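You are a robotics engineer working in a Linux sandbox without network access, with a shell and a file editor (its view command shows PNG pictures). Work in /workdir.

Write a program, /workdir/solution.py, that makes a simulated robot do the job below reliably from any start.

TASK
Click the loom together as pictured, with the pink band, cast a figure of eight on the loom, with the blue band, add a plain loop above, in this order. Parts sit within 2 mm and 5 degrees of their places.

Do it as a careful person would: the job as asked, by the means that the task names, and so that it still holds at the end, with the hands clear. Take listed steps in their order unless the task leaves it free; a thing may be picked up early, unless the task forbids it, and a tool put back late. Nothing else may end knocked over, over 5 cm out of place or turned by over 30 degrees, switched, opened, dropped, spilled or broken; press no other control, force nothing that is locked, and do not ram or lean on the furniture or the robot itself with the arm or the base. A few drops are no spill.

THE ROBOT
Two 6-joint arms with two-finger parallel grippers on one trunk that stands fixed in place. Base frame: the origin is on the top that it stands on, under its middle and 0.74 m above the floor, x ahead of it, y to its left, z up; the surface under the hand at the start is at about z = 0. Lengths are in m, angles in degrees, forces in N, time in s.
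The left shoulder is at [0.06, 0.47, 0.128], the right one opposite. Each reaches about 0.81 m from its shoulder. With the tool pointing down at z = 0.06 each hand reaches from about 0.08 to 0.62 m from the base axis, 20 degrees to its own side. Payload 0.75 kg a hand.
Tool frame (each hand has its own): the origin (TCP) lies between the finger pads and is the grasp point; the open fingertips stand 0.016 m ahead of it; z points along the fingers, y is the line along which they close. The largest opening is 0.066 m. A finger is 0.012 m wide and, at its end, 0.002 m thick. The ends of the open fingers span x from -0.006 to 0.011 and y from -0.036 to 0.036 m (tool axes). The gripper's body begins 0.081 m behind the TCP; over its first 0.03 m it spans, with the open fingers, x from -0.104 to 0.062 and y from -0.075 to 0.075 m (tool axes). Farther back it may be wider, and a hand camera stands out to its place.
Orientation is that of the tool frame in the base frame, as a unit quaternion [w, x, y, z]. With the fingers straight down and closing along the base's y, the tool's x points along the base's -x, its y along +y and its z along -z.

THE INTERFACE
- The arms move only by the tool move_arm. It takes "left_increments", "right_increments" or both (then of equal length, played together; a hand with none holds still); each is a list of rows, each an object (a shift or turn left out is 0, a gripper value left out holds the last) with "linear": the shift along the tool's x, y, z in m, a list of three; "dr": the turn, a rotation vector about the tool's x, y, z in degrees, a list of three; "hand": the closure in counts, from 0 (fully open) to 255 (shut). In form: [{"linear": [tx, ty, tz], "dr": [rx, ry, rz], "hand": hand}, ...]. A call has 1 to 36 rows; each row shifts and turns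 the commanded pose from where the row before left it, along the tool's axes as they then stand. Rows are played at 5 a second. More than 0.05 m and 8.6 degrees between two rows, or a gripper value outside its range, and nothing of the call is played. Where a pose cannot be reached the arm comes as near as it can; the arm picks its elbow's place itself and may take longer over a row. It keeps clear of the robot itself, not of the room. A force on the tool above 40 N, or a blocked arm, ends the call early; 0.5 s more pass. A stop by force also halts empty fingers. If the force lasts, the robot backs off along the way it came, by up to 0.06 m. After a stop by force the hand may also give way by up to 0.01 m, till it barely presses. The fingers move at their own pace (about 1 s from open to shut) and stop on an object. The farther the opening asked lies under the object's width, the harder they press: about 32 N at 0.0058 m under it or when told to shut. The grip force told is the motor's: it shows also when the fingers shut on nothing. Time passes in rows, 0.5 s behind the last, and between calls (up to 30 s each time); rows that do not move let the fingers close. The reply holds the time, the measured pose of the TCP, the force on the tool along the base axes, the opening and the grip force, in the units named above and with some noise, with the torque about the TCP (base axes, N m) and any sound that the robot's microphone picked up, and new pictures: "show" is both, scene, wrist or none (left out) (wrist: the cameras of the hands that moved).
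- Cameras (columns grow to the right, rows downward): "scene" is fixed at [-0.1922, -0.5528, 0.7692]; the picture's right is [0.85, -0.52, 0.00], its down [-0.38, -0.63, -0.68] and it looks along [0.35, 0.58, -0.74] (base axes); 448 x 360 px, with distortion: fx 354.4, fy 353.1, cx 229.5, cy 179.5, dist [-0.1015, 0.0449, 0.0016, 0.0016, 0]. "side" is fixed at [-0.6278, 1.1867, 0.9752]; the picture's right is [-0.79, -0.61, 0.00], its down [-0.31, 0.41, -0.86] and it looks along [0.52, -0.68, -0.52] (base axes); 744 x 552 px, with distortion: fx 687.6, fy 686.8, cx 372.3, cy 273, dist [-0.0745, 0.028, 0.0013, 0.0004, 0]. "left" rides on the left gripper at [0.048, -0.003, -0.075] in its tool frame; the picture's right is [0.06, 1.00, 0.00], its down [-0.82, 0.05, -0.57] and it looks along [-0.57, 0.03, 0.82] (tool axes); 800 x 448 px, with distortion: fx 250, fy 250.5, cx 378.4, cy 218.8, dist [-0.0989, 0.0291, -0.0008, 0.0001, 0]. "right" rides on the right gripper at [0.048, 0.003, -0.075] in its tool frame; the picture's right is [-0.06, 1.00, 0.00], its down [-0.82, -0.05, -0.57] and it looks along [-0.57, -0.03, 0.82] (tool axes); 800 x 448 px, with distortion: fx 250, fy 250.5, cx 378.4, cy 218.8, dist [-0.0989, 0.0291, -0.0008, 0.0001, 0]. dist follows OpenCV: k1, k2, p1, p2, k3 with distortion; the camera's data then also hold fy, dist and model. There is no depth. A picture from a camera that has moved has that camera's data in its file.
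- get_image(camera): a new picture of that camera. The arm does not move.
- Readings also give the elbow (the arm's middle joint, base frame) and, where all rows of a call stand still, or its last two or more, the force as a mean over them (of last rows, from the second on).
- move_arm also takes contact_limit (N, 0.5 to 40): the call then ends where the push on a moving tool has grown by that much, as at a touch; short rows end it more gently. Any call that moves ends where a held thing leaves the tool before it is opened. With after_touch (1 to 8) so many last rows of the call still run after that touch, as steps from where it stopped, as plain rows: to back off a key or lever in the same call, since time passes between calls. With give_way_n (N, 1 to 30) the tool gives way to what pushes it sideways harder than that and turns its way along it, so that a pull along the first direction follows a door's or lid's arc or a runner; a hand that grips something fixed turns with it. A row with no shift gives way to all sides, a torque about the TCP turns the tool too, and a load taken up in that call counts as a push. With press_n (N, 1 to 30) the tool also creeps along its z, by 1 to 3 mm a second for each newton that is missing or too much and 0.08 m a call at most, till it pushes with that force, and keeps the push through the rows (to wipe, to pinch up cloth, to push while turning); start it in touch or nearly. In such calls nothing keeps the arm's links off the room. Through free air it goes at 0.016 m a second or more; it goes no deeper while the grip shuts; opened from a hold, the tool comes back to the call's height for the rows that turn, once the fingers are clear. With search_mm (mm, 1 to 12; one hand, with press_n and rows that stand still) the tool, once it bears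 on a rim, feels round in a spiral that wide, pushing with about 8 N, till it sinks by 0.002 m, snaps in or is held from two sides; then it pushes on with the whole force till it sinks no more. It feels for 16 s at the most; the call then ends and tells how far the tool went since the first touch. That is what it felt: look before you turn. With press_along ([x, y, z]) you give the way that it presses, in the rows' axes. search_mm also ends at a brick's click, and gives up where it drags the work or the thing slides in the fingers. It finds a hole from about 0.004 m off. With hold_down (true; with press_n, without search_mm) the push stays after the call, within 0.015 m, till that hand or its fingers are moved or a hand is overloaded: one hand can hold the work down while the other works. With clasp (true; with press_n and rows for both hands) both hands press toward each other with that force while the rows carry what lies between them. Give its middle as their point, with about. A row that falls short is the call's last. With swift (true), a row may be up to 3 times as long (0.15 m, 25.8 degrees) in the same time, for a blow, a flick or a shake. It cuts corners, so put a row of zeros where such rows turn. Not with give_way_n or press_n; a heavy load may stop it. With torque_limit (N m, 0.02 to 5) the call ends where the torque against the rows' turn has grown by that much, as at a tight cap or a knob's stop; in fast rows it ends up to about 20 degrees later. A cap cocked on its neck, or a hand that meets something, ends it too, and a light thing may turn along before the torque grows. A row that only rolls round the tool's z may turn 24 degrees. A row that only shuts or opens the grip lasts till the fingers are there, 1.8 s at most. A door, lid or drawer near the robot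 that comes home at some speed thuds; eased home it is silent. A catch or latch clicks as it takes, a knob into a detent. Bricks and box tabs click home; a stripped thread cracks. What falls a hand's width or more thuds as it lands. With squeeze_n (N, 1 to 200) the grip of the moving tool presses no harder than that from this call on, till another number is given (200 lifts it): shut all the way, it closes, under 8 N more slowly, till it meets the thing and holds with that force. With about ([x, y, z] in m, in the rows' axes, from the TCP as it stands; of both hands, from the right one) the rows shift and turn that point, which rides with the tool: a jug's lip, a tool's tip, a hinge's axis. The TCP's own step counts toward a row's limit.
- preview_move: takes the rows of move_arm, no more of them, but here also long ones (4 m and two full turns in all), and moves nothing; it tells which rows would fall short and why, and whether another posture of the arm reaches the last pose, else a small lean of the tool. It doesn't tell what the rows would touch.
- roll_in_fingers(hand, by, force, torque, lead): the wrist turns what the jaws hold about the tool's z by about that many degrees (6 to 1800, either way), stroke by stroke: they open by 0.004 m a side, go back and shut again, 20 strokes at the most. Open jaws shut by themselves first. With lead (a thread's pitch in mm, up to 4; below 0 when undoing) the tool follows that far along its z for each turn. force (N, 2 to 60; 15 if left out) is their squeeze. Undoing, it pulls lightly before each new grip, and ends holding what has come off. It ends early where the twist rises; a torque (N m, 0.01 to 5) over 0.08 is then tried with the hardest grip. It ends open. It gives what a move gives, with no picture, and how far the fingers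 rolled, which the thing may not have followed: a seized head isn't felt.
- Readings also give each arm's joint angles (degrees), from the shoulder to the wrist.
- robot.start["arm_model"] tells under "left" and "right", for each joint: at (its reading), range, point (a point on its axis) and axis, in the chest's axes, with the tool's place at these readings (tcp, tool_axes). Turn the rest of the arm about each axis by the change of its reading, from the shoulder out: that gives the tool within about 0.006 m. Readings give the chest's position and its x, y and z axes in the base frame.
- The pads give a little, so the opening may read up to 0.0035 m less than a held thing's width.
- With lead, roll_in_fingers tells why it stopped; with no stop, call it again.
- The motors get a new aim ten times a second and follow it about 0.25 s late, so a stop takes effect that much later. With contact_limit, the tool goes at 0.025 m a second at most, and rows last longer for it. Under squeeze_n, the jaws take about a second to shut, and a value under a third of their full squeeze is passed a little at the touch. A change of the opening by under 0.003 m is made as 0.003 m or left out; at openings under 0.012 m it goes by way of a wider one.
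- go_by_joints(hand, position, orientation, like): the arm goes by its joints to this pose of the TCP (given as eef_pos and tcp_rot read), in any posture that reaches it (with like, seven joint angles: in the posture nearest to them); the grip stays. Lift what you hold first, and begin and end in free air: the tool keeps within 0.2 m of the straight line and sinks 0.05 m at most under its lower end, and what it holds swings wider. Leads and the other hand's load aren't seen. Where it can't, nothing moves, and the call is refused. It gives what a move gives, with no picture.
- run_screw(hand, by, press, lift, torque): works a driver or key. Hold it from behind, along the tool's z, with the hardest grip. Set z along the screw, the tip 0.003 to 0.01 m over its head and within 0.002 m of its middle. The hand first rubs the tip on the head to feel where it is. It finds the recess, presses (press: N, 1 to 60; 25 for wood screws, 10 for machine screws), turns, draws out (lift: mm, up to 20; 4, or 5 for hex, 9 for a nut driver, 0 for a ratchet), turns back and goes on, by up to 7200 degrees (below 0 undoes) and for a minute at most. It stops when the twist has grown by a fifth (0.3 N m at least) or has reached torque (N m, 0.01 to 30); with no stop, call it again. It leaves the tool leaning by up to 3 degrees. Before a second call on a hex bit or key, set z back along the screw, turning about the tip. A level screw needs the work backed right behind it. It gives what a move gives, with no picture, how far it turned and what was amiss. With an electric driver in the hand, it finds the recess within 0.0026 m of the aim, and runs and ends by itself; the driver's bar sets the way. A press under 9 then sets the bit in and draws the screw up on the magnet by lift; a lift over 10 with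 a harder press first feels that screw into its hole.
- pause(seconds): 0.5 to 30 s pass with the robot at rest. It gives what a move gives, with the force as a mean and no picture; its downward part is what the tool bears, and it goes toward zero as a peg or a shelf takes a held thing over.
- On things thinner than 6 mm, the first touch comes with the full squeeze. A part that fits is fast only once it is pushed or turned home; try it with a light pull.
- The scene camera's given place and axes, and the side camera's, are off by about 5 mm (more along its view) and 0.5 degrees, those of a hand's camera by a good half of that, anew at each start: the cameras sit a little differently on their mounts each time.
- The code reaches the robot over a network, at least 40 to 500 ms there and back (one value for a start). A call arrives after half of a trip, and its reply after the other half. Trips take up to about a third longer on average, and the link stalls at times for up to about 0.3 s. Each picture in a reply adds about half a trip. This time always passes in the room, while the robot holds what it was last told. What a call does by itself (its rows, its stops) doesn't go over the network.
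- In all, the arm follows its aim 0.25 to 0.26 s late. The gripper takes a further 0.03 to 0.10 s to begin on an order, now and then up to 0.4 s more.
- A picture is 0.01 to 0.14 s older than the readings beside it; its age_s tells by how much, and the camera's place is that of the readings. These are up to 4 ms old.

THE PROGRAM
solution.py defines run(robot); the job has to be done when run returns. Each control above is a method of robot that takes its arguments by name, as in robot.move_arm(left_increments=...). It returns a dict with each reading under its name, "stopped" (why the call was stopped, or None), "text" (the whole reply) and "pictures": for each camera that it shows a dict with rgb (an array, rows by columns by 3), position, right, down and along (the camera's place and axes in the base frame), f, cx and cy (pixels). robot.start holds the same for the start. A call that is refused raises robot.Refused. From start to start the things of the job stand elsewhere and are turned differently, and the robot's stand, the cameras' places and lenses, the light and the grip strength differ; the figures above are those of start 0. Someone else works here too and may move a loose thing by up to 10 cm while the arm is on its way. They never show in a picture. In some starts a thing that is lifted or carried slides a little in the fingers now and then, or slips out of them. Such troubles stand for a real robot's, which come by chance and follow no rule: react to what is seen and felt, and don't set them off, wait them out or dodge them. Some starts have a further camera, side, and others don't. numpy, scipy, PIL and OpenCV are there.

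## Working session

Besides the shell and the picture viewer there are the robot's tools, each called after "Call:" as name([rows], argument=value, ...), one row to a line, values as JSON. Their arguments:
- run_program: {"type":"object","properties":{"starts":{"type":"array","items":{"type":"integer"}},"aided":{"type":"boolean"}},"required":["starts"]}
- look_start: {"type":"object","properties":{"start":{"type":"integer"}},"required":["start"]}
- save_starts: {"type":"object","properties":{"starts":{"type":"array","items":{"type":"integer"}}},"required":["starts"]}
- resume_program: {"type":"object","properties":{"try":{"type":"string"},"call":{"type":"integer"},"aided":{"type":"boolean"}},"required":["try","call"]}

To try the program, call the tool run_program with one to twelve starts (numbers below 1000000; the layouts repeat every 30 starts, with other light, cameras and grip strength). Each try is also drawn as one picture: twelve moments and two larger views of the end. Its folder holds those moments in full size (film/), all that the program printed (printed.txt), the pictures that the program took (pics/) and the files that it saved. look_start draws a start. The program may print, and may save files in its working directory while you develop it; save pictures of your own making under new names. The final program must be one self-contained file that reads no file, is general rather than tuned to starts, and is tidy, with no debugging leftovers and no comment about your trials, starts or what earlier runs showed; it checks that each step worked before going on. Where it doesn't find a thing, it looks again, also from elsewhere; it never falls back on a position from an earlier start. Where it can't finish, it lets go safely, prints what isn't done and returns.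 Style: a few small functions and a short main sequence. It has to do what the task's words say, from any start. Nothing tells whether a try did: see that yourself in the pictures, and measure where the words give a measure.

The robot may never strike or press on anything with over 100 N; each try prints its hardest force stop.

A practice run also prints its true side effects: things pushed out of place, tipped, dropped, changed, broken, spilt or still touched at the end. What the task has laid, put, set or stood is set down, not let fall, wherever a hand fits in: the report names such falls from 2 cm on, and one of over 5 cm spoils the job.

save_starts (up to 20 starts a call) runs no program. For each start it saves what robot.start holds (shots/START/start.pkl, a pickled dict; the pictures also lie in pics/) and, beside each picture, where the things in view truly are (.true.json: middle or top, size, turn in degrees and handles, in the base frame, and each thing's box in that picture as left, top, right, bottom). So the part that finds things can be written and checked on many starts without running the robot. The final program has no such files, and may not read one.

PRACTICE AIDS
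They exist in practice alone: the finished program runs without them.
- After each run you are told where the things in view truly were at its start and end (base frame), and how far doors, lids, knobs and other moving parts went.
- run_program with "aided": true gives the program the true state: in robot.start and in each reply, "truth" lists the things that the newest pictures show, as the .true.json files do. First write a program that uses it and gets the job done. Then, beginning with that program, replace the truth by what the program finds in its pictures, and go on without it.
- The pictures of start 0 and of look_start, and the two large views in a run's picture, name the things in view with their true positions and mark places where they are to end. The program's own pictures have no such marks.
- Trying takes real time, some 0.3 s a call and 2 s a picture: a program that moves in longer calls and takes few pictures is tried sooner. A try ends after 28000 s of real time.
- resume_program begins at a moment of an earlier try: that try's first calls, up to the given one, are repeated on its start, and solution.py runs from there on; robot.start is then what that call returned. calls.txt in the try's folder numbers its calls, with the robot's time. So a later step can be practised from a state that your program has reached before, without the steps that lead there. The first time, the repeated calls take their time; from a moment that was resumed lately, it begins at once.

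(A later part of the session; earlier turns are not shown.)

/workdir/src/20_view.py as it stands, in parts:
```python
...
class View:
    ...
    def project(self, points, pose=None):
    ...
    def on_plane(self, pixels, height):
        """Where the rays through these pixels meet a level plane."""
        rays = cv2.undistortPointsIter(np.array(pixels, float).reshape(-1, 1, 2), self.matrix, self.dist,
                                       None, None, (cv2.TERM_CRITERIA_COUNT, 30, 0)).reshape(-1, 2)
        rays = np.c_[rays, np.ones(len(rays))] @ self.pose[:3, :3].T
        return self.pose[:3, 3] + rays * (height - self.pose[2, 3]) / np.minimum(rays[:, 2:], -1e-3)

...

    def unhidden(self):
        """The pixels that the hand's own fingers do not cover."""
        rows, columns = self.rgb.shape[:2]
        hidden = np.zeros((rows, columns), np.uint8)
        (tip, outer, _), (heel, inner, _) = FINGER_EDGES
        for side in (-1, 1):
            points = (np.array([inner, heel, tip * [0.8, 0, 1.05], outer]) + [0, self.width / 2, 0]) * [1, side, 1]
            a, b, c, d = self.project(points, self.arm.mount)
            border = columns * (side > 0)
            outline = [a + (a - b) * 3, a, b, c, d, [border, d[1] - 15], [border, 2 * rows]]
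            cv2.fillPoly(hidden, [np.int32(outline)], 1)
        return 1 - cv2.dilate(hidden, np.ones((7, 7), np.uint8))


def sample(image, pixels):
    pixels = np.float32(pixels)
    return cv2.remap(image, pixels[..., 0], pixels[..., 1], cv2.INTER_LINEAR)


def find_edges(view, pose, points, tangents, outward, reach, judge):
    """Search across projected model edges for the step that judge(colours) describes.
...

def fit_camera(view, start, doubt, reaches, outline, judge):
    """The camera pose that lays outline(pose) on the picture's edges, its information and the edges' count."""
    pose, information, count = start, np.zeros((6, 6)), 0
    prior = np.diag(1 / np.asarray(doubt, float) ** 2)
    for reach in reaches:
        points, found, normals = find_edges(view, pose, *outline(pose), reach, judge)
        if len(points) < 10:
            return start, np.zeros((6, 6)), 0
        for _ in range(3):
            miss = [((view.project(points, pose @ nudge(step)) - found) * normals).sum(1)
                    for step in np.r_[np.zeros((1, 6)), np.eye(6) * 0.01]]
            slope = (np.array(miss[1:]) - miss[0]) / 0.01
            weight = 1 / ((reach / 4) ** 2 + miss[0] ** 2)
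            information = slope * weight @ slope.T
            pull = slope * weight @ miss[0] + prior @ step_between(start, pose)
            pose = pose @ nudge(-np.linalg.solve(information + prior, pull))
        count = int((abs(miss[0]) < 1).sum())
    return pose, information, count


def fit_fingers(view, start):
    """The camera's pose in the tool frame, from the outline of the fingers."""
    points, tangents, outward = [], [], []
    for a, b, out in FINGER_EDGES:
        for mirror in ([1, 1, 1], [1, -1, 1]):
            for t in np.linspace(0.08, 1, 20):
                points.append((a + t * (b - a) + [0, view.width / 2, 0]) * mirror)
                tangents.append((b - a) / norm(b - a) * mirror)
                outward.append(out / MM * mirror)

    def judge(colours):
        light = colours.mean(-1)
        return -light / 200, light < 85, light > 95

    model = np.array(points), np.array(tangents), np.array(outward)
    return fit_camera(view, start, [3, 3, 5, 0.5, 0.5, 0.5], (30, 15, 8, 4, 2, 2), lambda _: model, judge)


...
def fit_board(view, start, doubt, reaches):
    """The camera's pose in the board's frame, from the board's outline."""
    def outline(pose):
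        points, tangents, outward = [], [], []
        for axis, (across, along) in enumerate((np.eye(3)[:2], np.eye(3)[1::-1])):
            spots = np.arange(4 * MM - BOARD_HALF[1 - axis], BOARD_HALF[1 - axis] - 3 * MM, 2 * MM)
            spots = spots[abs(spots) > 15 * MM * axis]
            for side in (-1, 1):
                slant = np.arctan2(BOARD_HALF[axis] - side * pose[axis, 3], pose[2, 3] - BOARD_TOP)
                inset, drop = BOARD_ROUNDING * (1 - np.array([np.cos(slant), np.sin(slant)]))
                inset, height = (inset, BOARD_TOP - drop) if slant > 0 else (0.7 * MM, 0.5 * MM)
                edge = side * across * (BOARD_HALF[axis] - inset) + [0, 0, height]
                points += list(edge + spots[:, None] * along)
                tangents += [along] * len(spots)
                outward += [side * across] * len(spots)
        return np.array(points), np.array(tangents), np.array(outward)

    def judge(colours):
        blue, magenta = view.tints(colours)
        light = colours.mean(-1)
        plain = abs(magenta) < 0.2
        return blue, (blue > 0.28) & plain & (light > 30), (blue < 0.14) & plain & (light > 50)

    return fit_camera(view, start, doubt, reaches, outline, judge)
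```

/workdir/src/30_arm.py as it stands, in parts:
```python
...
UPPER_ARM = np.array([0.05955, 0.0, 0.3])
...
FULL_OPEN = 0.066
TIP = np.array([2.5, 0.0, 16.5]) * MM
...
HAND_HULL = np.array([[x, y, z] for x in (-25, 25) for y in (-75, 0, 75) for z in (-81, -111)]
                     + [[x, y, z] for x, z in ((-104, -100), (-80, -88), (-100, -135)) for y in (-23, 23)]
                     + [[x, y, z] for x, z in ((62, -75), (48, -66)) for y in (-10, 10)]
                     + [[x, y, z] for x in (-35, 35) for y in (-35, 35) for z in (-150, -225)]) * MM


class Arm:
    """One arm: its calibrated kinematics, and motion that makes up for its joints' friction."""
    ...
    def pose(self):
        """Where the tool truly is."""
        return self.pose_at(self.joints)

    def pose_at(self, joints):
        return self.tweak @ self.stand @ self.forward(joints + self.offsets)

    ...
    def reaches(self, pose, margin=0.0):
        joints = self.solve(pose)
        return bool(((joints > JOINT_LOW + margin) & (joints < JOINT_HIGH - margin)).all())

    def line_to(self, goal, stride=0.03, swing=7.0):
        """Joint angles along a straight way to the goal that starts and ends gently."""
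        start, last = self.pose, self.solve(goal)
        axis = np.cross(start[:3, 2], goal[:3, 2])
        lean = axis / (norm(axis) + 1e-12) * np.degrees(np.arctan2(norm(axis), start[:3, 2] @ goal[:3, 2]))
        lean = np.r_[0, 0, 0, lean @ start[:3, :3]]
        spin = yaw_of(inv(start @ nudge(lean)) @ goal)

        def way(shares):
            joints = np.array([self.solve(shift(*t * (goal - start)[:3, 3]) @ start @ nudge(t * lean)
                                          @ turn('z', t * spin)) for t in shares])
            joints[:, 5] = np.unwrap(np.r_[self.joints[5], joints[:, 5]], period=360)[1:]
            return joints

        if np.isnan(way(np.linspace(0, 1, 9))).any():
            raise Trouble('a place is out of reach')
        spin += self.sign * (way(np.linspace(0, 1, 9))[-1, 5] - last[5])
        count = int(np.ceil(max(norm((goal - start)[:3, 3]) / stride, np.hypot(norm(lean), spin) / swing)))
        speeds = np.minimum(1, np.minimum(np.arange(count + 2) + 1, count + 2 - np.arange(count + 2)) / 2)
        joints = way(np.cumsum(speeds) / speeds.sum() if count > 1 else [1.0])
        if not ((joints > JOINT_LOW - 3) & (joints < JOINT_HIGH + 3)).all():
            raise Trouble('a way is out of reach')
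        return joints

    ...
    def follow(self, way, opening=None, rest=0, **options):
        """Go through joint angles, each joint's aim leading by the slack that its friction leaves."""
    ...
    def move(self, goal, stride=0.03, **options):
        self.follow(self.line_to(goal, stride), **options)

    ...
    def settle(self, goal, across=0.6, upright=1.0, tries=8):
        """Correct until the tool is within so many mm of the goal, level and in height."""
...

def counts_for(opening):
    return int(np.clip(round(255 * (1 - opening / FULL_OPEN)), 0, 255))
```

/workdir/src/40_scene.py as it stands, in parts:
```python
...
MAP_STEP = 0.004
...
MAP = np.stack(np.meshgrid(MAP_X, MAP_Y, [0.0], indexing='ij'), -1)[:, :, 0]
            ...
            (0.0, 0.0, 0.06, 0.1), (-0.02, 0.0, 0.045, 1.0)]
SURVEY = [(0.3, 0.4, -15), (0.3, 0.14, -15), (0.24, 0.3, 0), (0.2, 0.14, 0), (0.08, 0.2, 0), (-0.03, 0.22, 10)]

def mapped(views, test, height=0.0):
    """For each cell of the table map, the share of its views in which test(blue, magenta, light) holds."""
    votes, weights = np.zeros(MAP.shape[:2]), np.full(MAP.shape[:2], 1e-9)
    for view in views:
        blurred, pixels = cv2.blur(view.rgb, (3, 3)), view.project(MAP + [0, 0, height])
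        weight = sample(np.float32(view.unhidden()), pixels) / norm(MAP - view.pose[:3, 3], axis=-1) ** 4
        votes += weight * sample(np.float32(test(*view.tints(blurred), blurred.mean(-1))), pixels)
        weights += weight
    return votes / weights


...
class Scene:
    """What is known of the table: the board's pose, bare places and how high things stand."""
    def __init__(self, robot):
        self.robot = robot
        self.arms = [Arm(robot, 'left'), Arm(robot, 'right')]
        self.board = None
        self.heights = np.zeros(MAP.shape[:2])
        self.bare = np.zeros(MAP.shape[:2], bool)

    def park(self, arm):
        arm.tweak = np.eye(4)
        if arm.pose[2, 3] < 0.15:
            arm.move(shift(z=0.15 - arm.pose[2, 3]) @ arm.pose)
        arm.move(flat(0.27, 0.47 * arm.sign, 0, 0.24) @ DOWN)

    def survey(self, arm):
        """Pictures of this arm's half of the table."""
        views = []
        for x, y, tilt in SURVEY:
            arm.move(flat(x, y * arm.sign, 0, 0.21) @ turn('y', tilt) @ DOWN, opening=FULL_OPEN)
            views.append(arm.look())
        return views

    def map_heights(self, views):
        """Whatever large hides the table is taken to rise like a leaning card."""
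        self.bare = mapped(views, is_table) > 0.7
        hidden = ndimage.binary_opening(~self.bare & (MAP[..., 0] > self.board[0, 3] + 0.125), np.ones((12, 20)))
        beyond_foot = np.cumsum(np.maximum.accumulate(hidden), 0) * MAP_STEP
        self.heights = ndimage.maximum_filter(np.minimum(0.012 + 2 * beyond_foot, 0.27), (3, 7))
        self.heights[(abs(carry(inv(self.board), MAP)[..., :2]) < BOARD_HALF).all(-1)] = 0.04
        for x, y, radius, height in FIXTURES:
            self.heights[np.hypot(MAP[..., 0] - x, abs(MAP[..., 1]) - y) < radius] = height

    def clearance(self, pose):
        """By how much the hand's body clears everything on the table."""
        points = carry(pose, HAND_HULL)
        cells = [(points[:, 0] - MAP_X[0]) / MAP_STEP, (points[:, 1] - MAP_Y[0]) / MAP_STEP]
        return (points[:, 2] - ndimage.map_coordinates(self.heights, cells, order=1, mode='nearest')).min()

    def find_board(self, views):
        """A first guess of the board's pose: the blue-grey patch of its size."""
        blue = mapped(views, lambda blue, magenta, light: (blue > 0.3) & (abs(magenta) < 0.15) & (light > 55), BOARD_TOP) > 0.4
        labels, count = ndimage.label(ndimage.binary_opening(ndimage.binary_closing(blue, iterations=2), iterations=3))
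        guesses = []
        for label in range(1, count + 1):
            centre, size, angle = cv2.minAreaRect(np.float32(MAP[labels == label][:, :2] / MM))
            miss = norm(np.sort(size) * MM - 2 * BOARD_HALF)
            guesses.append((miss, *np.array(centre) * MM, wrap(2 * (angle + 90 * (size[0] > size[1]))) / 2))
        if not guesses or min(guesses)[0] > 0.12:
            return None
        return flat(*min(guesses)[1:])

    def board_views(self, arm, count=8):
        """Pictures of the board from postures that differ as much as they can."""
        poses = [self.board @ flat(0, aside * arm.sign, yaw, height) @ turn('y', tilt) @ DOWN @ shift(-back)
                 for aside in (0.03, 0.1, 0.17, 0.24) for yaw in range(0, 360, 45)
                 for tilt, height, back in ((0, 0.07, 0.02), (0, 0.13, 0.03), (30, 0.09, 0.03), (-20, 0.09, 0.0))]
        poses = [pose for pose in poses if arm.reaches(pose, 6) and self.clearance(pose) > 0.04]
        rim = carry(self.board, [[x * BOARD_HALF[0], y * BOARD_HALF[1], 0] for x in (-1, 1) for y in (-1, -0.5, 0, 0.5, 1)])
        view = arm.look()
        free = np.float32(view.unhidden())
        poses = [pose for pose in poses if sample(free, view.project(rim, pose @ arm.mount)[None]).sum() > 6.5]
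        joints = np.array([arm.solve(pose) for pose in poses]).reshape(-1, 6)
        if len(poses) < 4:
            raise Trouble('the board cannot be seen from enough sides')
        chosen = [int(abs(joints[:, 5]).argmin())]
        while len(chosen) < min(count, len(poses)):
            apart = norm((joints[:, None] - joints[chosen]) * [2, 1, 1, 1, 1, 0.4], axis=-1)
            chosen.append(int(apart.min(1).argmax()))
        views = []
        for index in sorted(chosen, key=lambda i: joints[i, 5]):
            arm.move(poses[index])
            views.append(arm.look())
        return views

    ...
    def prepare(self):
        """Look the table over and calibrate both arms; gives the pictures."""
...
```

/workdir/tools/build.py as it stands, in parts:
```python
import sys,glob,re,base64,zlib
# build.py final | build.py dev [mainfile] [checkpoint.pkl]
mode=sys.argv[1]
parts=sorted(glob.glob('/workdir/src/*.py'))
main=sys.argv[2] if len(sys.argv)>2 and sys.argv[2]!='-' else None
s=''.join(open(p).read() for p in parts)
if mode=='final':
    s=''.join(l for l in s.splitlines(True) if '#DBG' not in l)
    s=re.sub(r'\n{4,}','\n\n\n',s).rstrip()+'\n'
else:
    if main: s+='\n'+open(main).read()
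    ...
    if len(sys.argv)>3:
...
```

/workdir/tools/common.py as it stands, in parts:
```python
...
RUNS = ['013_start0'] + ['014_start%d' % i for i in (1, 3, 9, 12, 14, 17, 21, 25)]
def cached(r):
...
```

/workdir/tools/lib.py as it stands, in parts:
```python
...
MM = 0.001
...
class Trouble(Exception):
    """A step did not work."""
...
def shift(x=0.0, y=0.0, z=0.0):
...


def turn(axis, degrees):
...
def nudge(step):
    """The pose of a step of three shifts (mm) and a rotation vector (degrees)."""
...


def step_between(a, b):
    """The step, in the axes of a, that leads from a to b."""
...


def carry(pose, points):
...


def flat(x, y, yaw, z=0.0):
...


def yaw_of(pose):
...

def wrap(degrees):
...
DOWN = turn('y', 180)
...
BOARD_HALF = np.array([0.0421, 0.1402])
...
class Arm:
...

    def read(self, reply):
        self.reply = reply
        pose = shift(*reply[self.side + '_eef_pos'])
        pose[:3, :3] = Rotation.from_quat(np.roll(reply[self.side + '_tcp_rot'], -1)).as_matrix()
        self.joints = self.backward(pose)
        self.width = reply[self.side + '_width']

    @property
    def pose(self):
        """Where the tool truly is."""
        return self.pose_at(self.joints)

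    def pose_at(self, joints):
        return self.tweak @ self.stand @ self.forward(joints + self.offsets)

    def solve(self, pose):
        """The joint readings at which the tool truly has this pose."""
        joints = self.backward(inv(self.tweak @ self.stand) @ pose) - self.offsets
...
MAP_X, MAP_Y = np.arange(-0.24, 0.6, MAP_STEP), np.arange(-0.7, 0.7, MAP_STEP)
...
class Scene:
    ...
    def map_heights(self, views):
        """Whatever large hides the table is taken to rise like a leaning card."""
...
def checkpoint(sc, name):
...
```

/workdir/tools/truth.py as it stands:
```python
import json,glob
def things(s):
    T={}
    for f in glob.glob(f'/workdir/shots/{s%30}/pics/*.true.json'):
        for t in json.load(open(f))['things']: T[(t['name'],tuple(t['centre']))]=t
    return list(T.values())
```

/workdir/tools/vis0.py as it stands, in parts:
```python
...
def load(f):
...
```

View /workdir/v/a.png

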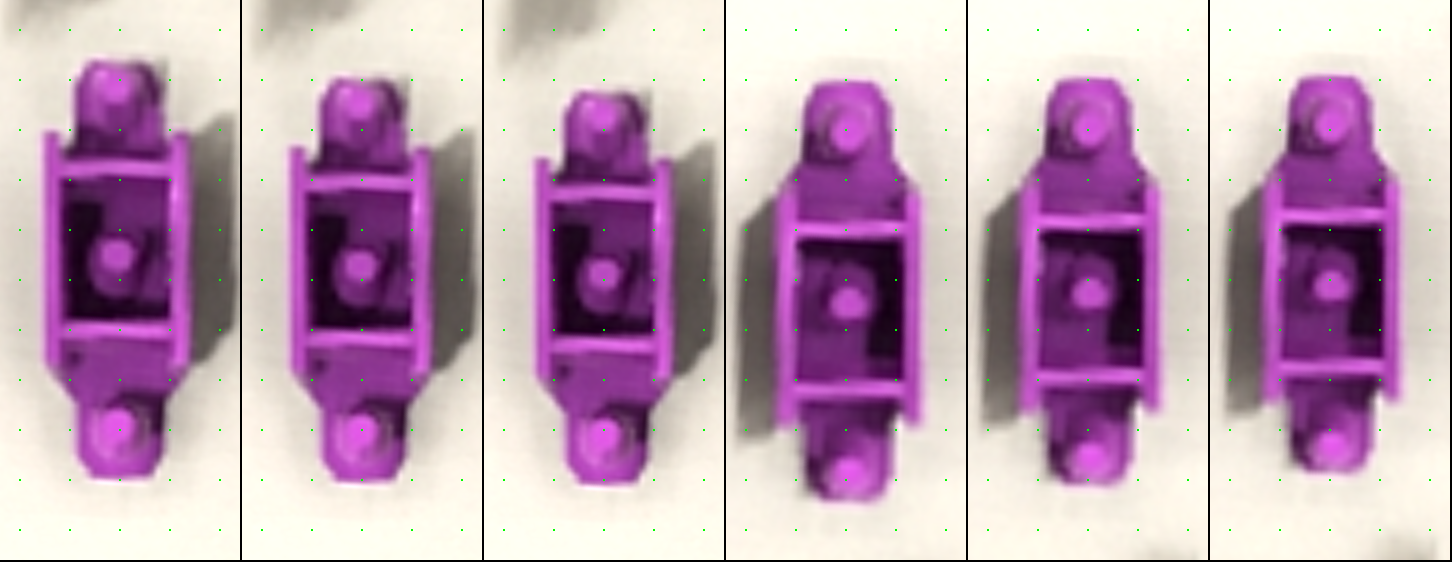

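View /workdir/v/b.png

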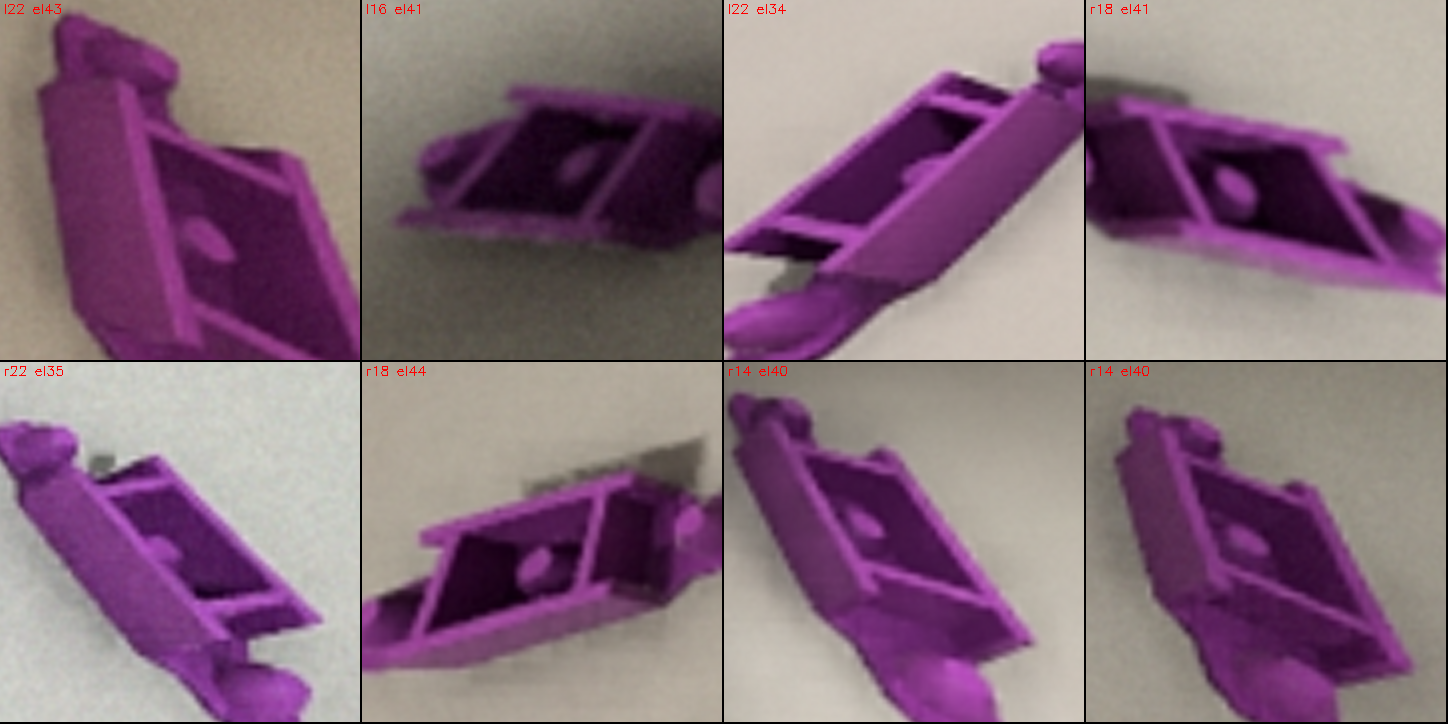

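```bash
cd /workdir/tools; cat > t26.py <<'E'
from common import *
from truth import things
log,V,sc,views=cached('013_start0')
for a in sc.arms: a.offsets*=0; a.stand=np.eye(4)
for s in range(30):
    T=things(s); b=[t for t in T if t['name']=='loom board']
    o='%2d B%s '%(s,np.round(np.array(b[0]['centre'][:2])*1e3).astype(int) if b else '?')
    for t in sorted(T,key=lambda t:(t['name'],t['centre'][1])):
        if t['name'] in('cross piece','peg bar'):
            c=t['centre']; a=sc.arms[int(c[1]<0)]
            q=a.solve(flat(c[0],c[1],0,0.045)@DOWN)
            e=0.3*np.sin(np.radians(-q[1]))*np.sin(np.radians(q[0]))
            o+='%s(%d,%d)%s '%(t['name'][0],c[0]*1e3,c[1]*1e3,'!%d'%(e*1e3) if e>.09 and q[1]<0 else '')
    print(o)
for r in RUNS:
    log,V,sc,views=cached(r); sc.map_heights(views)
    col=sc.bare[(MAP_X>0.15)&(MAP_X<0.4)].mean(0)>0.3
    print(r,sc.board[:2,3]*1e3,MAP_Y[col].min(),MAP_Y[col].max())
E
python3 t26.py
```

```text
 0 B[185 -30] c(63,-325)!152 c(254,-192) c(259,-112) c(353,-39) p(325,124) p(90,200) p(254,211) p(196,273) 
 1 B[ 235 -130] c(301,-509) c(272,-407) c(207,-308) c(23,-247) p(108,-130) p(331,72) p(132,87) p(317,180) 
 2 B[235  20] c(100,-345)!160 c(282,-235) c(79,-181) c(136,32) p(218,236) p(377,269) p(157,352)!110 p(287,380) 
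 3 B[ 285 -130] c(403,-315) c(365,-222) c(441,-213) c(63,-197) p(124,-74) p(353,30) p(170,121) p(350,182) 
 4 B[235  20] c(109,-275) c(358,-150) c(325,-79) c(387,51) p(111,200) p(381,211) p(236,221) p(235,340) 
 5 B[285  20] c(336,-202) c(431,-176) c(384,-126) c(388,143) p(87,130) p(386,210) p(232,246) p(256,353) 
 6 B[235  20] c(68,-335)!163 c(138,-232) c(41,-154) c(391,83) p(87,129) p(319,151) p(408,165) p(254,329) 
 7 B[285 -80] c(117,-347)!148 c(322,-272) c(171,-223) c(364,39) p(167,-115) p(151,63) p(330,158) p(185,221) 
 8 B[ 185 -130] c(301,-432) c(295,-263) c(96,-175) c(358,-135) p(104,66) p(243,77) p(218,181) p(75,219) 
 9 B[285  70] c(182,-333) c(214,-207) c(272,-155) c(130,-55) p(146,69) p(362,87) p(155,278) p(361,374) 
10 B[285  70] c(207,-291) c(296,-178) c(391,-88) c(410,-22) p(354,87) p(164,223) p(245,333) p(334,334) 
11 B[185 -30] c(278,-406) c(-6,-332)!128 c(227,-297) c(264,-111) p(288,113) p(40,122) p(146,218) p(221,324) 
12 B[285 -30] c(186,-378) c(416,-206) c(112,-136) c(206,4) p(446,-61) p(384,67) p(77,181) p(414,281) 
13 B[285  20] c(373,-351) c(98,-197) c(341,-185) c(190,66) p(442,188) p(179,199) p(367,341) p(230,351) 
14 B[235 -80] c(181,-390) c(315,-347) c(183,-298) c(149,5) p(416,1) p(231,132) p(100,146) p(309,275) 
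15 B[185  20] c(216,-316) c(279,-196) c(76,-178) c(139,-165) p(123,-62) p(26,167) p(268,194) p(251,404) 
16 B[285 -30] c(239,-378) c(338,-208) c(75,-140) c(201,-92) p(26,102) p(342,136) p(99,191) p(308,261) 
17 B[135 -80] c(196,-378) c(31,-282)!100 c(219,-256) c(71,85) p(274,42) p(-116,87) p(302,151) p(132,283) 
18 B[235 -80] c(237,-393) c(86,-324)!146 c(271,-286) c(309,-62) p(173,113) p(317,126) p(75,223) p(215,275) 
19 B[235  20] c(89,-312)!131 c(258,-261) c(366,-104) c(67,-78) p(317,-17) p(369,119) p(303,258) p(266,376) 
20 B[235  70] c(348,-255) c(239,-158) c(371,-86) c(140,11) p(391,160) p(293,239) p(180,328) p(361,383) 
21 B[285  70] c(411,-266) c(276,-155) c(337,-155) c(165,-117) p(193,63) p(107,163) p(386,251) p(316,347) 
22 B[235 -30] c(235,-447) c(41,-257) c(387,-202) c(102,-51) p(363,99) p(33,134) p(341,196) p(308,244) 
23 B[235 -80] c(304,-286) c(140,-284) c(124,-173) c(304,-118) p(129,-78) p(35,99) p(339,142) p(256,241) 
24 B[185 -80] c(238,-361) c(18,-281)!95 c(295,-250) c(92,-185) p(90,-27) p(254,1) p(208,168) p(86,193) 
25 B[235  20] c(343,-214) c(215,-188) c(378,-111) c(420,141) p(76,142) p(340,145) p(277,257) p(398,266) 
26 B[285  70] c(402,-238) c(356,-149) c(96,-93) c(362,-61) p(157,172) p(396,181) p(351,289) p(233,360) 
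27 B[235  20] c(256,-308) c(253,-230) c(380,-138) c(399,-54) p(350,165) p(158,214) p(106,323)!135 p(343,375) 
28 B[235  20] c(106,-227) c(313,-207) c(80,-128) c(329,-80) p(102,146) p(12,229) p(351,235) p(222,271) 
29 B[235  20] c(120,-267) c(63,-230) c(365,-146) c(96,-56) p(370,156) p(124,299)!102 p(367,334) p(293,363) 
013_start0 [184.01 -27.32] -0.7 0.6680000000000013
014_start1 [ 234.06 -127.97] -0.7 0.5720000000000012
014_start3 [ 289.88 -131.1 ] -0.7 0.5640000000000012
014_start9 [281.39  67.87] -0.6319999999999999 0.6960000000000013
014_start12 [284.02 -28.61] -0.7 0.6640000000000013
014_start14 [235.32 -78.69] -0.7 0.6200000000000012
014_start17 [136.3  -80.93] -0.7 0.6160000000000012
014_start21 [282.63  71.09] -0.6279999999999999 0.6960000000000013
014_start25 [233.74  20.77] -0.6759999999999999 0.6960000000000013
```

```bash
cd /workdir; python3 - <<'E'
import re
p='src/20_view.py'; s=open(p).read()
a=s.index('def fit_camera'); b=s.index('def fit_fingers')
s=s[:a]+'''def fit_camera(view, start, hinge, doubt, reaches, outline, judge):
    """The camera pose that lays outline(pose) on the picture's edges, its information and the edges' count.

    The fit steps from start about the frame hinge, by about as much as doubt allows.
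    """
    def posed(step):
        return hinge @ nudge(step) @ inv(hinge) @ start

    step, information, count = np.zeros(6), np.zeros((6, 6)), 0
    prior = np.diag(1 / np.asarray(doubt, float) ** 2)
    for reach in reaches:
        points, found, normals = find_edges(view, posed(step), *outline(posed(step)), reach, judge)
        if len(points) < 10:
            return start, np.zeros((6, 6)), 0
        for _ in range(3):
            miss = [((view.project(points, posed(step + change)) - found) * normals).sum(1)
                    for change in np.r_[np.zeros((1, 6)), np.eye(6) * 0.01]]
            slope = (np.array(miss[1:]) - miss[0]) / 0.01
            weight = 1 / ((reach / 4) ** 2 + miss[0] ** 2)
            information = slope * weight @ slope.T
            step = step - np.linalg.solve(information + prior, slope * weight @ miss[0] + prior @ step)
        count = int((abs(miss[0]) < 1).sum())
    view.last = points, found, miss[0]  #DBG
    return posed(step), information, count


'''+s[b:]
s=s.replace("fit_camera(view, start, [3, 3, 5","fit_camera(view, start, start, [3, 3, 5").replace("return fit_camera(view, start, doubt, reaches, outline, judge)","return fit_camera(view, start, start, doubt, reaches, outline, judge)")
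open(p,'w').write(s)
E
cat > src/25_parts.py <<'E'


# ---------------------------------------------------------------- the parts as they look

def mirrored(corners):
    """Corners (mm) and their mirror images in x and y."""
    return np.concatenate([np.array(corners, float) * [x, y, 1] for x in (-1, 1) for y in (-1, 1)]) * MM


def circle(x, radius, z, count=12):
    angles = np.linspace(0, 2 * np.pi, count, endpoint=False)
    return np.c_[x + radius * np.cos(angles), radius * np.sin(angles), np.full(count, z)] * MM


def cross_solids(d=(21.4, 2.7, 18.5, 4.4, 14.5, 11, 7, 1.3, 9, 5.6, 8.3, 16.5, 3, 5, 1.8, 7.5)):
    L, tw, x1, w1, x2, wl, W, t, H, wi, cx, sx, r0, z0, r1, z1 = d
    return ([mirrored([(x, y, z) for x, y in ((L, tw), (x1, w1)) for z in (0, t)]),
             mirrored([(x, y, z) for x, y in ((x2, w1), (wl, W)) for z in (0, t)]),
             mirrored([(cx, W, 0), (cx, W, H)])]
            + [mirrored([(wl, (W - wi) / 2, 0), (wl, (W - wi) / 2, H)]) + [0, side * (W + wi) / 2 * MM, 0] for side in (-1, 1)]
            + [np.r_[circle(side * sx, r0, t), circle(side * sx, r0, z0), circle(side * sx, r1, z1)] for side in (-1, 1)])


CROSS_SOLIDS = cross_solids()


def silhouette(view, pose, solids):
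    """Points on the visible outline of a union of convex solids, with tangents and outward sides."""
    outlines = [solid[cv2.convexHull(np.float32(view.project(solid, pose)), returnPoints=False)[:, 0]]
                for solid in solids]
    hulls = [np.float32(view.project(corners, pose)) for corners in outlines]
    rows = []
    for corners, own in zip(outlines, hulls):
        for a, b in zip(corners, np.roll(corners, -1, 0)):
            count = int(norm(b - a) / (0.7 * MM)) + 1
            points = a + (np.arange(count)[:, None] + 0.5) / count * (b - a)
            rows += [(point, (b - a) / norm(b - a), (point - corners.mean(0)) / MM)
                     for point, pixel in zip(points, view.project(points, pose))
                     if all(cv2.pointPolygonTest(hull, pixel, True) < 0.05 for hull in hulls if hull is not own)]
    rows = np.array(rows)
    return rows[sample(view.free, view.project(rows[:, 0], pose)[None])[0] > 0.99].transpose(1, 0, 2)


def purple(colours):
    """How purple colours are: about 0.4 to 1 on a cross piece and 0 beside it."""
    red, green, blue = np.moveaxis(colours, -1, 0)
    return (np.minimum(red, blue) - green) / (colours.max(-1) + 10)


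def fit_cross(view, guess, doubt, reaches=(16, 8, 4, 2, 2)):
    """A cross piece's pose from its outline, or None."""
    def judge(colours):
        red, green, blue = np.moveaxis(colours, -1, 0)
        return ((red + blue) / 2 - green) / 60, purple(colours) > 0.2, purple(colours) < 0.12

    camera, _, count = fit_camera(view, inv(guess) @ view.pose, np.eye(4), doubt, reaches,
                                  lambda pose: silhouette(view, pose, CROSS_SOLIDS), judge)
    view.count = count  #DBG
    return view.pose @ inv(camera) if count > 40 else None


def spot_crosses(view):
    """Rough poses of the cross pieces that a picture shows whole."""
    mask = np.uint8(purple(cv2.blur(view.rgb, (3, 3))) > 0.22)
    labels, count = ndimage.label(ndimage.binary_fill_holes(cv2.morphologyEx(mask, cv2.MORPH_CLOSE, np.ones((3, 3)))))
    inside = ndimage.binary_erosion(view.free, iterations=2)
    poses = []
    for label in range(1, count + 1):
        rows, columns = np.nonzero(labels == label)
        if 40 < len(rows) < 12000 and inside[rows, columns].all():
            spots = view.on_plane(np.c_[columns, rows], 4 * MM)[:, :2]
            spread, axes = np.linalg.eigh(np.cov(spots.T))
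            if 8 * MM < np.sqrt(spread[1]) < 15 * MM and 2.5 * MM < np.sqrt(spread[0]) < 8 * MM:
                poses.append(flat(*spots.mean(0), np.degrees(np.arctan2(axes[1, 1], axes[0, 1]))))
    return poses
E
python3 - <<'E'
p='/workdir/src/20_view.py'; s=open(p).read()
s=s.replace('''    def unhidden(self):
        """The pixels''','''    @property
    def free(self):
        """The pixels''').replace("return 1 - cv2.dilate(hidden, np.ones((7, 7), np.uint8))","return np.float32(1 - cv2.dilate(hidden, np.ones((7, 7), np.uint8)))")
open(p,'w').write(s)
p='/workdir/src/40_scene.py'; s=open(p).read()
s=s.replace("np.float32(view.unhidden())","view.free")
open(p,'w').write(s)
E
python3 tools/build.py lib; cd tools; cat > t27.py <<'E'
from common import *
import time
data=[]
for r in RUNS:
    log,V,sc,views=cached(r)
    tb=[t for t in __import__('truth').things(int(r.split('start')[1])) if t['name']=='loom board'][0]
    T=sc.board@inv(flat(*tb['centre'][:2],tb['yaw']+90))
    cs=[T@flat(k[0],k[1],t['yaw']+90) for k,t in log['extra']['parts'].items() if t['name']=='cross piece']
    o=[0]*len(cs); false=0
    for v in V.values():
        for g in spot_crosses(v):
            d=[norm((g-c)[:2,3]) for c in cs]; i=np.argmin(d)
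            if d[i]>0.015: false+=1; print('   false',v.name,g[:2,3]*1e3); continue
            if v in views[:12]: o[i]+=1
            dist=norm((g-v.pose)[:3,3])
            if dist<0.16:
                f=fit_cross(v,g,[5,5,.05,.05,.05,8])
                if f is None: print('nofit',r,v.name); continue
                e=step_between(cs[i],f); 
                data.append((r,i,v,f))
                if any(v.name==c[0] for c in log['extra']['close']): print(r,i,v.name,'%.0f'%(dist*1e3),e[:2],'%.1f'%(wrap(2*yaw_of(inv(cs[i])@f))/2),v.count,len(v.last[0]),'%.2f'%np.median(abs(v.last[2])))
    print(r,'survey hits',o,false)
pickle.dump(data,open('../v/cross.pkl','wb'))
E
python3 t27.py > ../v/o.txt; grep -c . ../v/o.txt; grep -E "hits|false|nofit" ../v/o.txt | head -50; grep -E "start(0|1|3) [0-9]" ../v/o.txt | sort | head -50
```

```text
84
   false l19 [586.37 170.16]
   false l19 [637.3 211.8]
013_start0 survey hits [5, 2, 4, 5] 2
014_start1 survey hits [3, 2, 2, 2] 0
014_start3 survey hits [6, 6, 2, 5] 0
   false l21 [650.08 148.77]
014_start9 survey hits [2, 4, 5, 3] 1
   false l20 [652.71 328.1 ]
014_start12 survey hits [4, 3, 6, 3] 1
014_start14 survey hits [4, 3, 5, 2] 0
   false l19 [540.76  94.06]
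014_start17 survey hits [2, 4, 2, 3] 1
   false l16 [743.58 201.86]
   false l19 [706.82 332.76]
   false l19 [757.7  396.37]
014_start21 survey hits [5, 6, 6, 3] 3
   false l17 [621.18 198.86]
   false l17 [666.5  243.42]
   false l21 [636.47 251.26]
   false l24 [556.98 140.48]
014_start25 survey hits [6, 5, 7, 6] 4
013_start0 0 r16 147 [ 1.12 -0.38] -0.5 134 156 0.20
013_start0 0 r18 126 [0.01 0.03] -0.4 210 233 0.17
013_start0 0 r19 137 [ 0.04 -0.02] -0.4 207 232 0.18
013_start0 2 r20 128 [-0.68 -0.27] -0.3 204 229 0.27
013_start0 3 r16 127 [-0.3  0.1] 0.4 252 274 0.14
013_start0 3 r17 138 [ 0.02 -0.19] 0.6 209 234 0.24
014_start1 0 r20 121 [-0.58  0.28] -0.5 210 233 0.22
014_start1 0 r21 131 [-0.14  0.46] -0.6 210 233 0.19
014_start1 1 r18 123 [-0.08  0.1 ] -0.6 205 234 0.16
014_start1 1 r19 130 [0.2  0.14] -0.6 210 232 0.20
014_start1 2 r16 123 [-0.69  0.52] -0.3 206 233 0.24
014_start1 2 r17 128 [-0.55  0.56] -0.1 213 234 0.15
014_start1 3 r22 122 [0.52 0.19] -0.1 203 233 0.18
014_start1 3 r23 131 [ 0.68 -0.03] 0.0 211 234 0.20
014_start3 0 r18 123 [-0.22 -0.16] -0.5 209 233 0.22
014_start3 0 r19 131 [ 0.34 -0.15] -0.6 261 274 0.19
014_start3 1 r20 122 [-0.73 -0.26] -0.2 242 268 0.30
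014_start3 1 r21 134 [-0.39 -0.29] -0.1 218 234 0.18
014_start3 2 r22 122 [0.02 0.86] 0.1 236 268 0.26
014_start3 2 r23 130 [0.77 0.66] -0.0 202 233 0.16
014_start3 3 r16 121 [ 0.47 -0.34] -0.2 208 231 0.15
014_start3 3 r17 131 [ 0.34 -0.5 ] -0.1 242 266 0.26
```

```bash
cd /workdir/tools; cat > t28.py <<'E'
from common import *
import lib
data=pickle.load(open('../v/cross.pkl','rb'))
d=np.array((21.4, 2.7, 18.5, 4.4, 14.5, 11, 7, 1.3, 9, 5.6, 8.3, 16.5, 3, 5, 1.8, 7.5))
d0=d.copy()
for it in range(3):
    lib.CROSS_SOLIDS=cross_solids(d)
    obs=[]
    for r,i,v,f in data[::2]:
        g=fit_cross(v,f,[5,5,.05,.05,.05,8],(4,2,2))
        if g is None: continue
        obs.append((v,g,v.last[1]))
    def dist(d):
        S=cross_solids(d); out=[]
        for v,g,found in obs:
            hs=[cv2.convexHull(np.float32(v.project(carry(g,s)))*64) for s in S]
            out+= [max(cv2.pointPolygonTest(h,(float(p[0]*64),float(p[1]*64)),True) for h in hs)/64 for p in found[::2]]
        return np.array(out)
    r0=dist(d); J=np.array([(dist(d+0.05*e)-r0)/0.05 for e in np.eye(len(d))])
    w=1/(0.3**2+r0**2)/20; P=np.eye(len(d))/1.0**2
    d=d-np.linalg.solve(J*w@J.T+P,J*w@r0+P@(d-d0))
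    print(np.median(abs(r0)),d)
lib.CROSS_SOLIDS=cross_solids(d)
o=[]
for r,i,v,f in data:
    g=fit_cross(v,f,[5,5,3,.3,5,8],(4,2,2))
    if g is not None and norm((g-v.pose)[:3,3])<0.14: o.append(step_between(f,g))
print(np.mean(o,0),np.std(o,0))
E
python3 t28.py
```

```text
0.22854462569167425 [21.37  2.72 18.57  4.45 14.43 10.72  7.01  0.84  8.9   5.64  8.28 16.32  2.87  4.96  1.57  7.37]
0.19642220209370845 [21.33  2.74 18.59  4.47 14.25 10.64  7.02  0.59  8.84  5.65  8.24 16.21  2.9   4.93  1.56  7.4 ]
0.1871460799122241 [21.3   2.74 18.62  4.49 14.06 10.59  7.02  0.44  8.79  5.59  8.3  16.16  2.94  4.87  1.53  7.37]
[-0.02 -0.   -0.37 -0.03 -0.05  0.02] [0.2  0.15 0.64 0.2  1.36 0.17]
```

```bash
cd /workdir; python3 - <<'E'
p='src/25_parts.py'; s=open(p).read()
a=s.index('def cross_solids'); b=s.index('def silhouette')
s=s[:a]+'''# A cross piece as convex solids: tabs, floor, box, side walls and studs.
STUD = 16.2
CROSS_SOLIDS = ([mirrored([(x, y, z) for x, y in corners for z in (0, top)])
                 for corners, top in (([(21.35, 2.7), (18.6, 4.5)], 0.7), ([(14.2, 4.5), (10.6, 7)], 0.7), ([(8.3, 7)], 8.85))]
                + [mirrored([(10.6, 0.7, 0), (10.6, 0.7, 8.85)]) + [0, y * MM, 0] for y in (-6.3, 6.3)]
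                + [np.r_[circle(x, 2.9, 0.7), circle(x, 2.9, 4.9), circle(x, 1.55, 7.4)] for x in (-STUD, STUD)])


'''+s[b:]
open(p,'w').write(s)

p='src/30_arm.py'; s=open(p).read()
s=s.replace('''        speeds = np.minimum(1, np.minimum(np.arange(count + 2) + 1, count + 2 - np.arange(count + 2)) / 2)
        joints = way(np.cumsum(speeds) / speeds.sum() if count > 1 else [1.0])
''','''        joints = way(eased(count))
''')
s=s.replace('''    def line_to(self''','''    def elbow(self, joints):
        """The corner of the upper arm, which swings out behind the shoulder when the hand comes near."""
        return carry(shift(*self.shoulder) @ turn('z', -self.sign * joints[0]) @ turn('y', joints[1]), UPPER_ARM * [0, 0, 1])

    def line_to(self''')
s=s.replace('''def counts_for''','''def eased(count):
    """Shares of a way of so many full steps that starts and ends gently."""
    speeds = np.r_[0.5, np.ones(count), 0.5] if count > 1 else np.ones(1)
    return np.cumsum(speeds) / speeds.sum()


def way_through(stops):
    """Joint angles in small steps through these stops."""
    lengths = np.r_[0, np.cumsum((abs(np.diff(stops, axis=0)) / [4, 4, 5, 7, 7, 7]).max(1) + 1e-6)]
    shares = eased(int(np.ceil(lengths[-1]))) * lengths[-1]
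    return np.transpose([np.interp(shares, lengths, angles) for angles in np.transpose(stops)])


def counts_for''')
s=s.replace('''for z in (-150, -225)]) * MM
''','''for z in (-150, -225)]) * MM
# The same with the fingers and whatever they may hold.
LOADED_HULL = np.r_[HAND_HULL, np.array([[x, y, 25] for x in (-55, 0, 55) for y in (-55, 0, 55)]) * MM]
''')
open(p,'w').write(s)

p='src/40_scene.py'; s=open(p).read()
a=s.index('    def park'); b=s.index('    def survey')
s=s[:a]+'''    def raised(self, arm, pose, height):
        """Joint angles for this pose lifted to a height, and drawn toward the shoulder as far as that needs."""
        inward = (arm.shoulder - pose[:3, 3]) * [1, 1, 0]
        inward *= np.sign(norm(inward) - 0.3) / norm(inward)
        poses = (shift(*inward * back + [0, 0, max(height - pose[2, 3], 0)]) @ pose for back in np.arange(0, 0.2, 0.01))
        return arm.solve(next((lifted for lifted in poses if arm.reaches(lifted)), pose))

    def travel(self, arm, goal, **options):
        """Take the hand through free air, by the lowest way that clears everything."""
        if not arm.reaches(goal, -1):
            raise Trouble('a place is out of reach')
        ends = arm.joints, arm.solve(goal)
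        hub = arm.solve(flat(0.24, 0.25 * arm.sign, 0, 0.18) @ DOWN)
        hub[5] = (ends[0][5] + ends[1][5]) / 2
        ways = [way_through(ends)] + [way_through([ends[0], self.raised(arm, arm.pose, height), *middle,
                                                   self.raised(arm, goal, height), ends[1]])
                                      for middle in ([], [hub]) for height in (0.09, 0.13, 0.18)]

        def room(way):
            return np.array([self.clearance(arm, joints, LOADED_HULL) for joints in way])

        def cramp(way):
            return np.maximum(min(0.025, room(ends).min()) - room(way), 0).sum().round(2)

        arm.follow(min(ways, key=cramp), **options)

    def park(self, arm):
        arm.tweak = np.eye(4)
        self.travel(arm, flat(0.27, 0.47 * arm.sign, 0, 0.24) @ DOWN)

'''+s[b:]
s=s.replace("arm.move(flat(x, y * arm.sign, 0, 0.21) @ turn('y', tilt) @ DOWN, opening=FULL_OPEN)","self.travel(arm, flat(x, y * arm.sign, 0, 0.21) @ turn('y', tilt) @ DOWN, opening=FULL_OPEN)")
s=s.replace("            arm.move(poses[index])","            self.travel(arm, poses[index])")
a=s.index('    def clearance'); b=s.index('    def find_board')
s=s[:a]+'''    def height_at(self, points):
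        cells = [(points[:, 0] - MAP_X[0]) / MAP_STEP, (points[:, 1] - MAP_Y[0]) / MAP_STEP]
        return ndimage.map_coordinates(self.heights, cells, order=1, mode='nearest')

    def clearance(self, arm, joints, hull=HAND_HULL):
        """By how much the hand clears everything on the table, and the elbow the table's sides."""
        points, elbow = carry(arm.pose_at(joints), hull), arm.elbow(joints)[1]
        return min((points[:, 2] - self.height_at(points)).min(), elbow - self.sides[0] - 0.02, self.sides[1] - elbow - 0.02)

    def allows(self, arm, pose, room=0.008, margin=2.0):
        return arm.reaches(pose, margin) and self.clearance(arm, arm.solve(pose)) > room

'''+s[b:]
s=s.replace("arm.reaches(pose, 6) and self.clearance(pose) > 0.04]","self.allows(arm, pose, 0.04, 6)]")
s=s.replace('''        self.bare = np.zeros(MAP.shape[:2], bool)
''','''        self.bare = np.zeros(MAP.shape[:2], bool)
        self.sides = -0.63, 0.63
''')
s=s.replace('''        self.heights[(abs(carry(inv(self.board), MAP)[..., :2]) < BOARD_HALF).all(-1)] = 0.04
''','''        self.sides = MAP_Y[self.bare[(MAP_X > 0.15) & (MAP_X < 0.4)].mean(0) > 0.3][[0, -1]]
        for ahead, half, height in ((0, BOARD_HALF + [0, 0.022], 0.018), (0, [0.024, 0.118], 0.038), (STAND, [0.014, 0.074], 0.025)):
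            self.heights[(abs(carry(inv(self.board @ shift(ahead)), MAP)[..., :2]) < half).all(-1)] = height
''')
s=s.replace('''SURVEY = ''','''STAND = 0.11
SURVEY = ''')
open(p,'w').write(s)
E
cat > dev/m5.py <<'E'

def true_parts(sc, name):
    """newest truth, in my frame"""
    tr = SPY.truth; tr = tr['things'] if isinstance(tr, dict) else tr
    return [t for t in tr if t['name'] == name]
def tipz(a): return carry(a.pose, TIP) * 1e3
def run(robot):
    sc = Scene(robot)
    views = sc.prepare()
    sc.crosses = []
    for v in views:
        for g in spot_crosses(v):
            if sc.height_at(g[None, :3, 3])[0] < 0.01 and all(norm((g - c)[:2, 3]) > 0.015 for c in sc.crosses): sc.crosses.append(g)
    print([c[:2, 3] * 1e3 for c in sc.crosses], sc.board[:2, 3] * 1e3)
    checkpoint(sc, 'prepared')
    for a in sc.arms:
        for x, y, yaw in ((0.3, 0.35, 0), (0.1, 0.25, 90), (0.2, 0.25, 180), (0.35, 0.2, -90), (0.12, 0.13, 0)):
            g = flat(x, y * a.sign, yaw, 0) @ DOWN @ shift(*-TIP)
            cell = int((x - MAP_X[0]) / MAP_STEP), int((y * a.sign - MAP_Y[0]) / MAP_STEP)
            if not sc.bare[cell[0] - 6:cell[0] + 7, cell[1] - 6:cell[1] + 7].all() or not sc.allows(a, g): continue
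            sc.travel(a, shift(z=0.02) @ g, opening=0.005, rest=2)
            a.settle(shift(z=0.02) @ g)
            o = []
            for z in (0.003, -0.003, -0.008):
                a.follow([a.solve(shift(z=z) @ g)], rest=3); o.append(tipz(a)[2]); o.append(a.reply[a.side + '_wrist_force'][2])
            print(a.side, x, y, yaw, np.array(o))
            a.move(shift(z=0.03) @ g)
        sc.park(a)
E
python3 tools/build.py dev dev/m5.py
```

```text
(no output)
```

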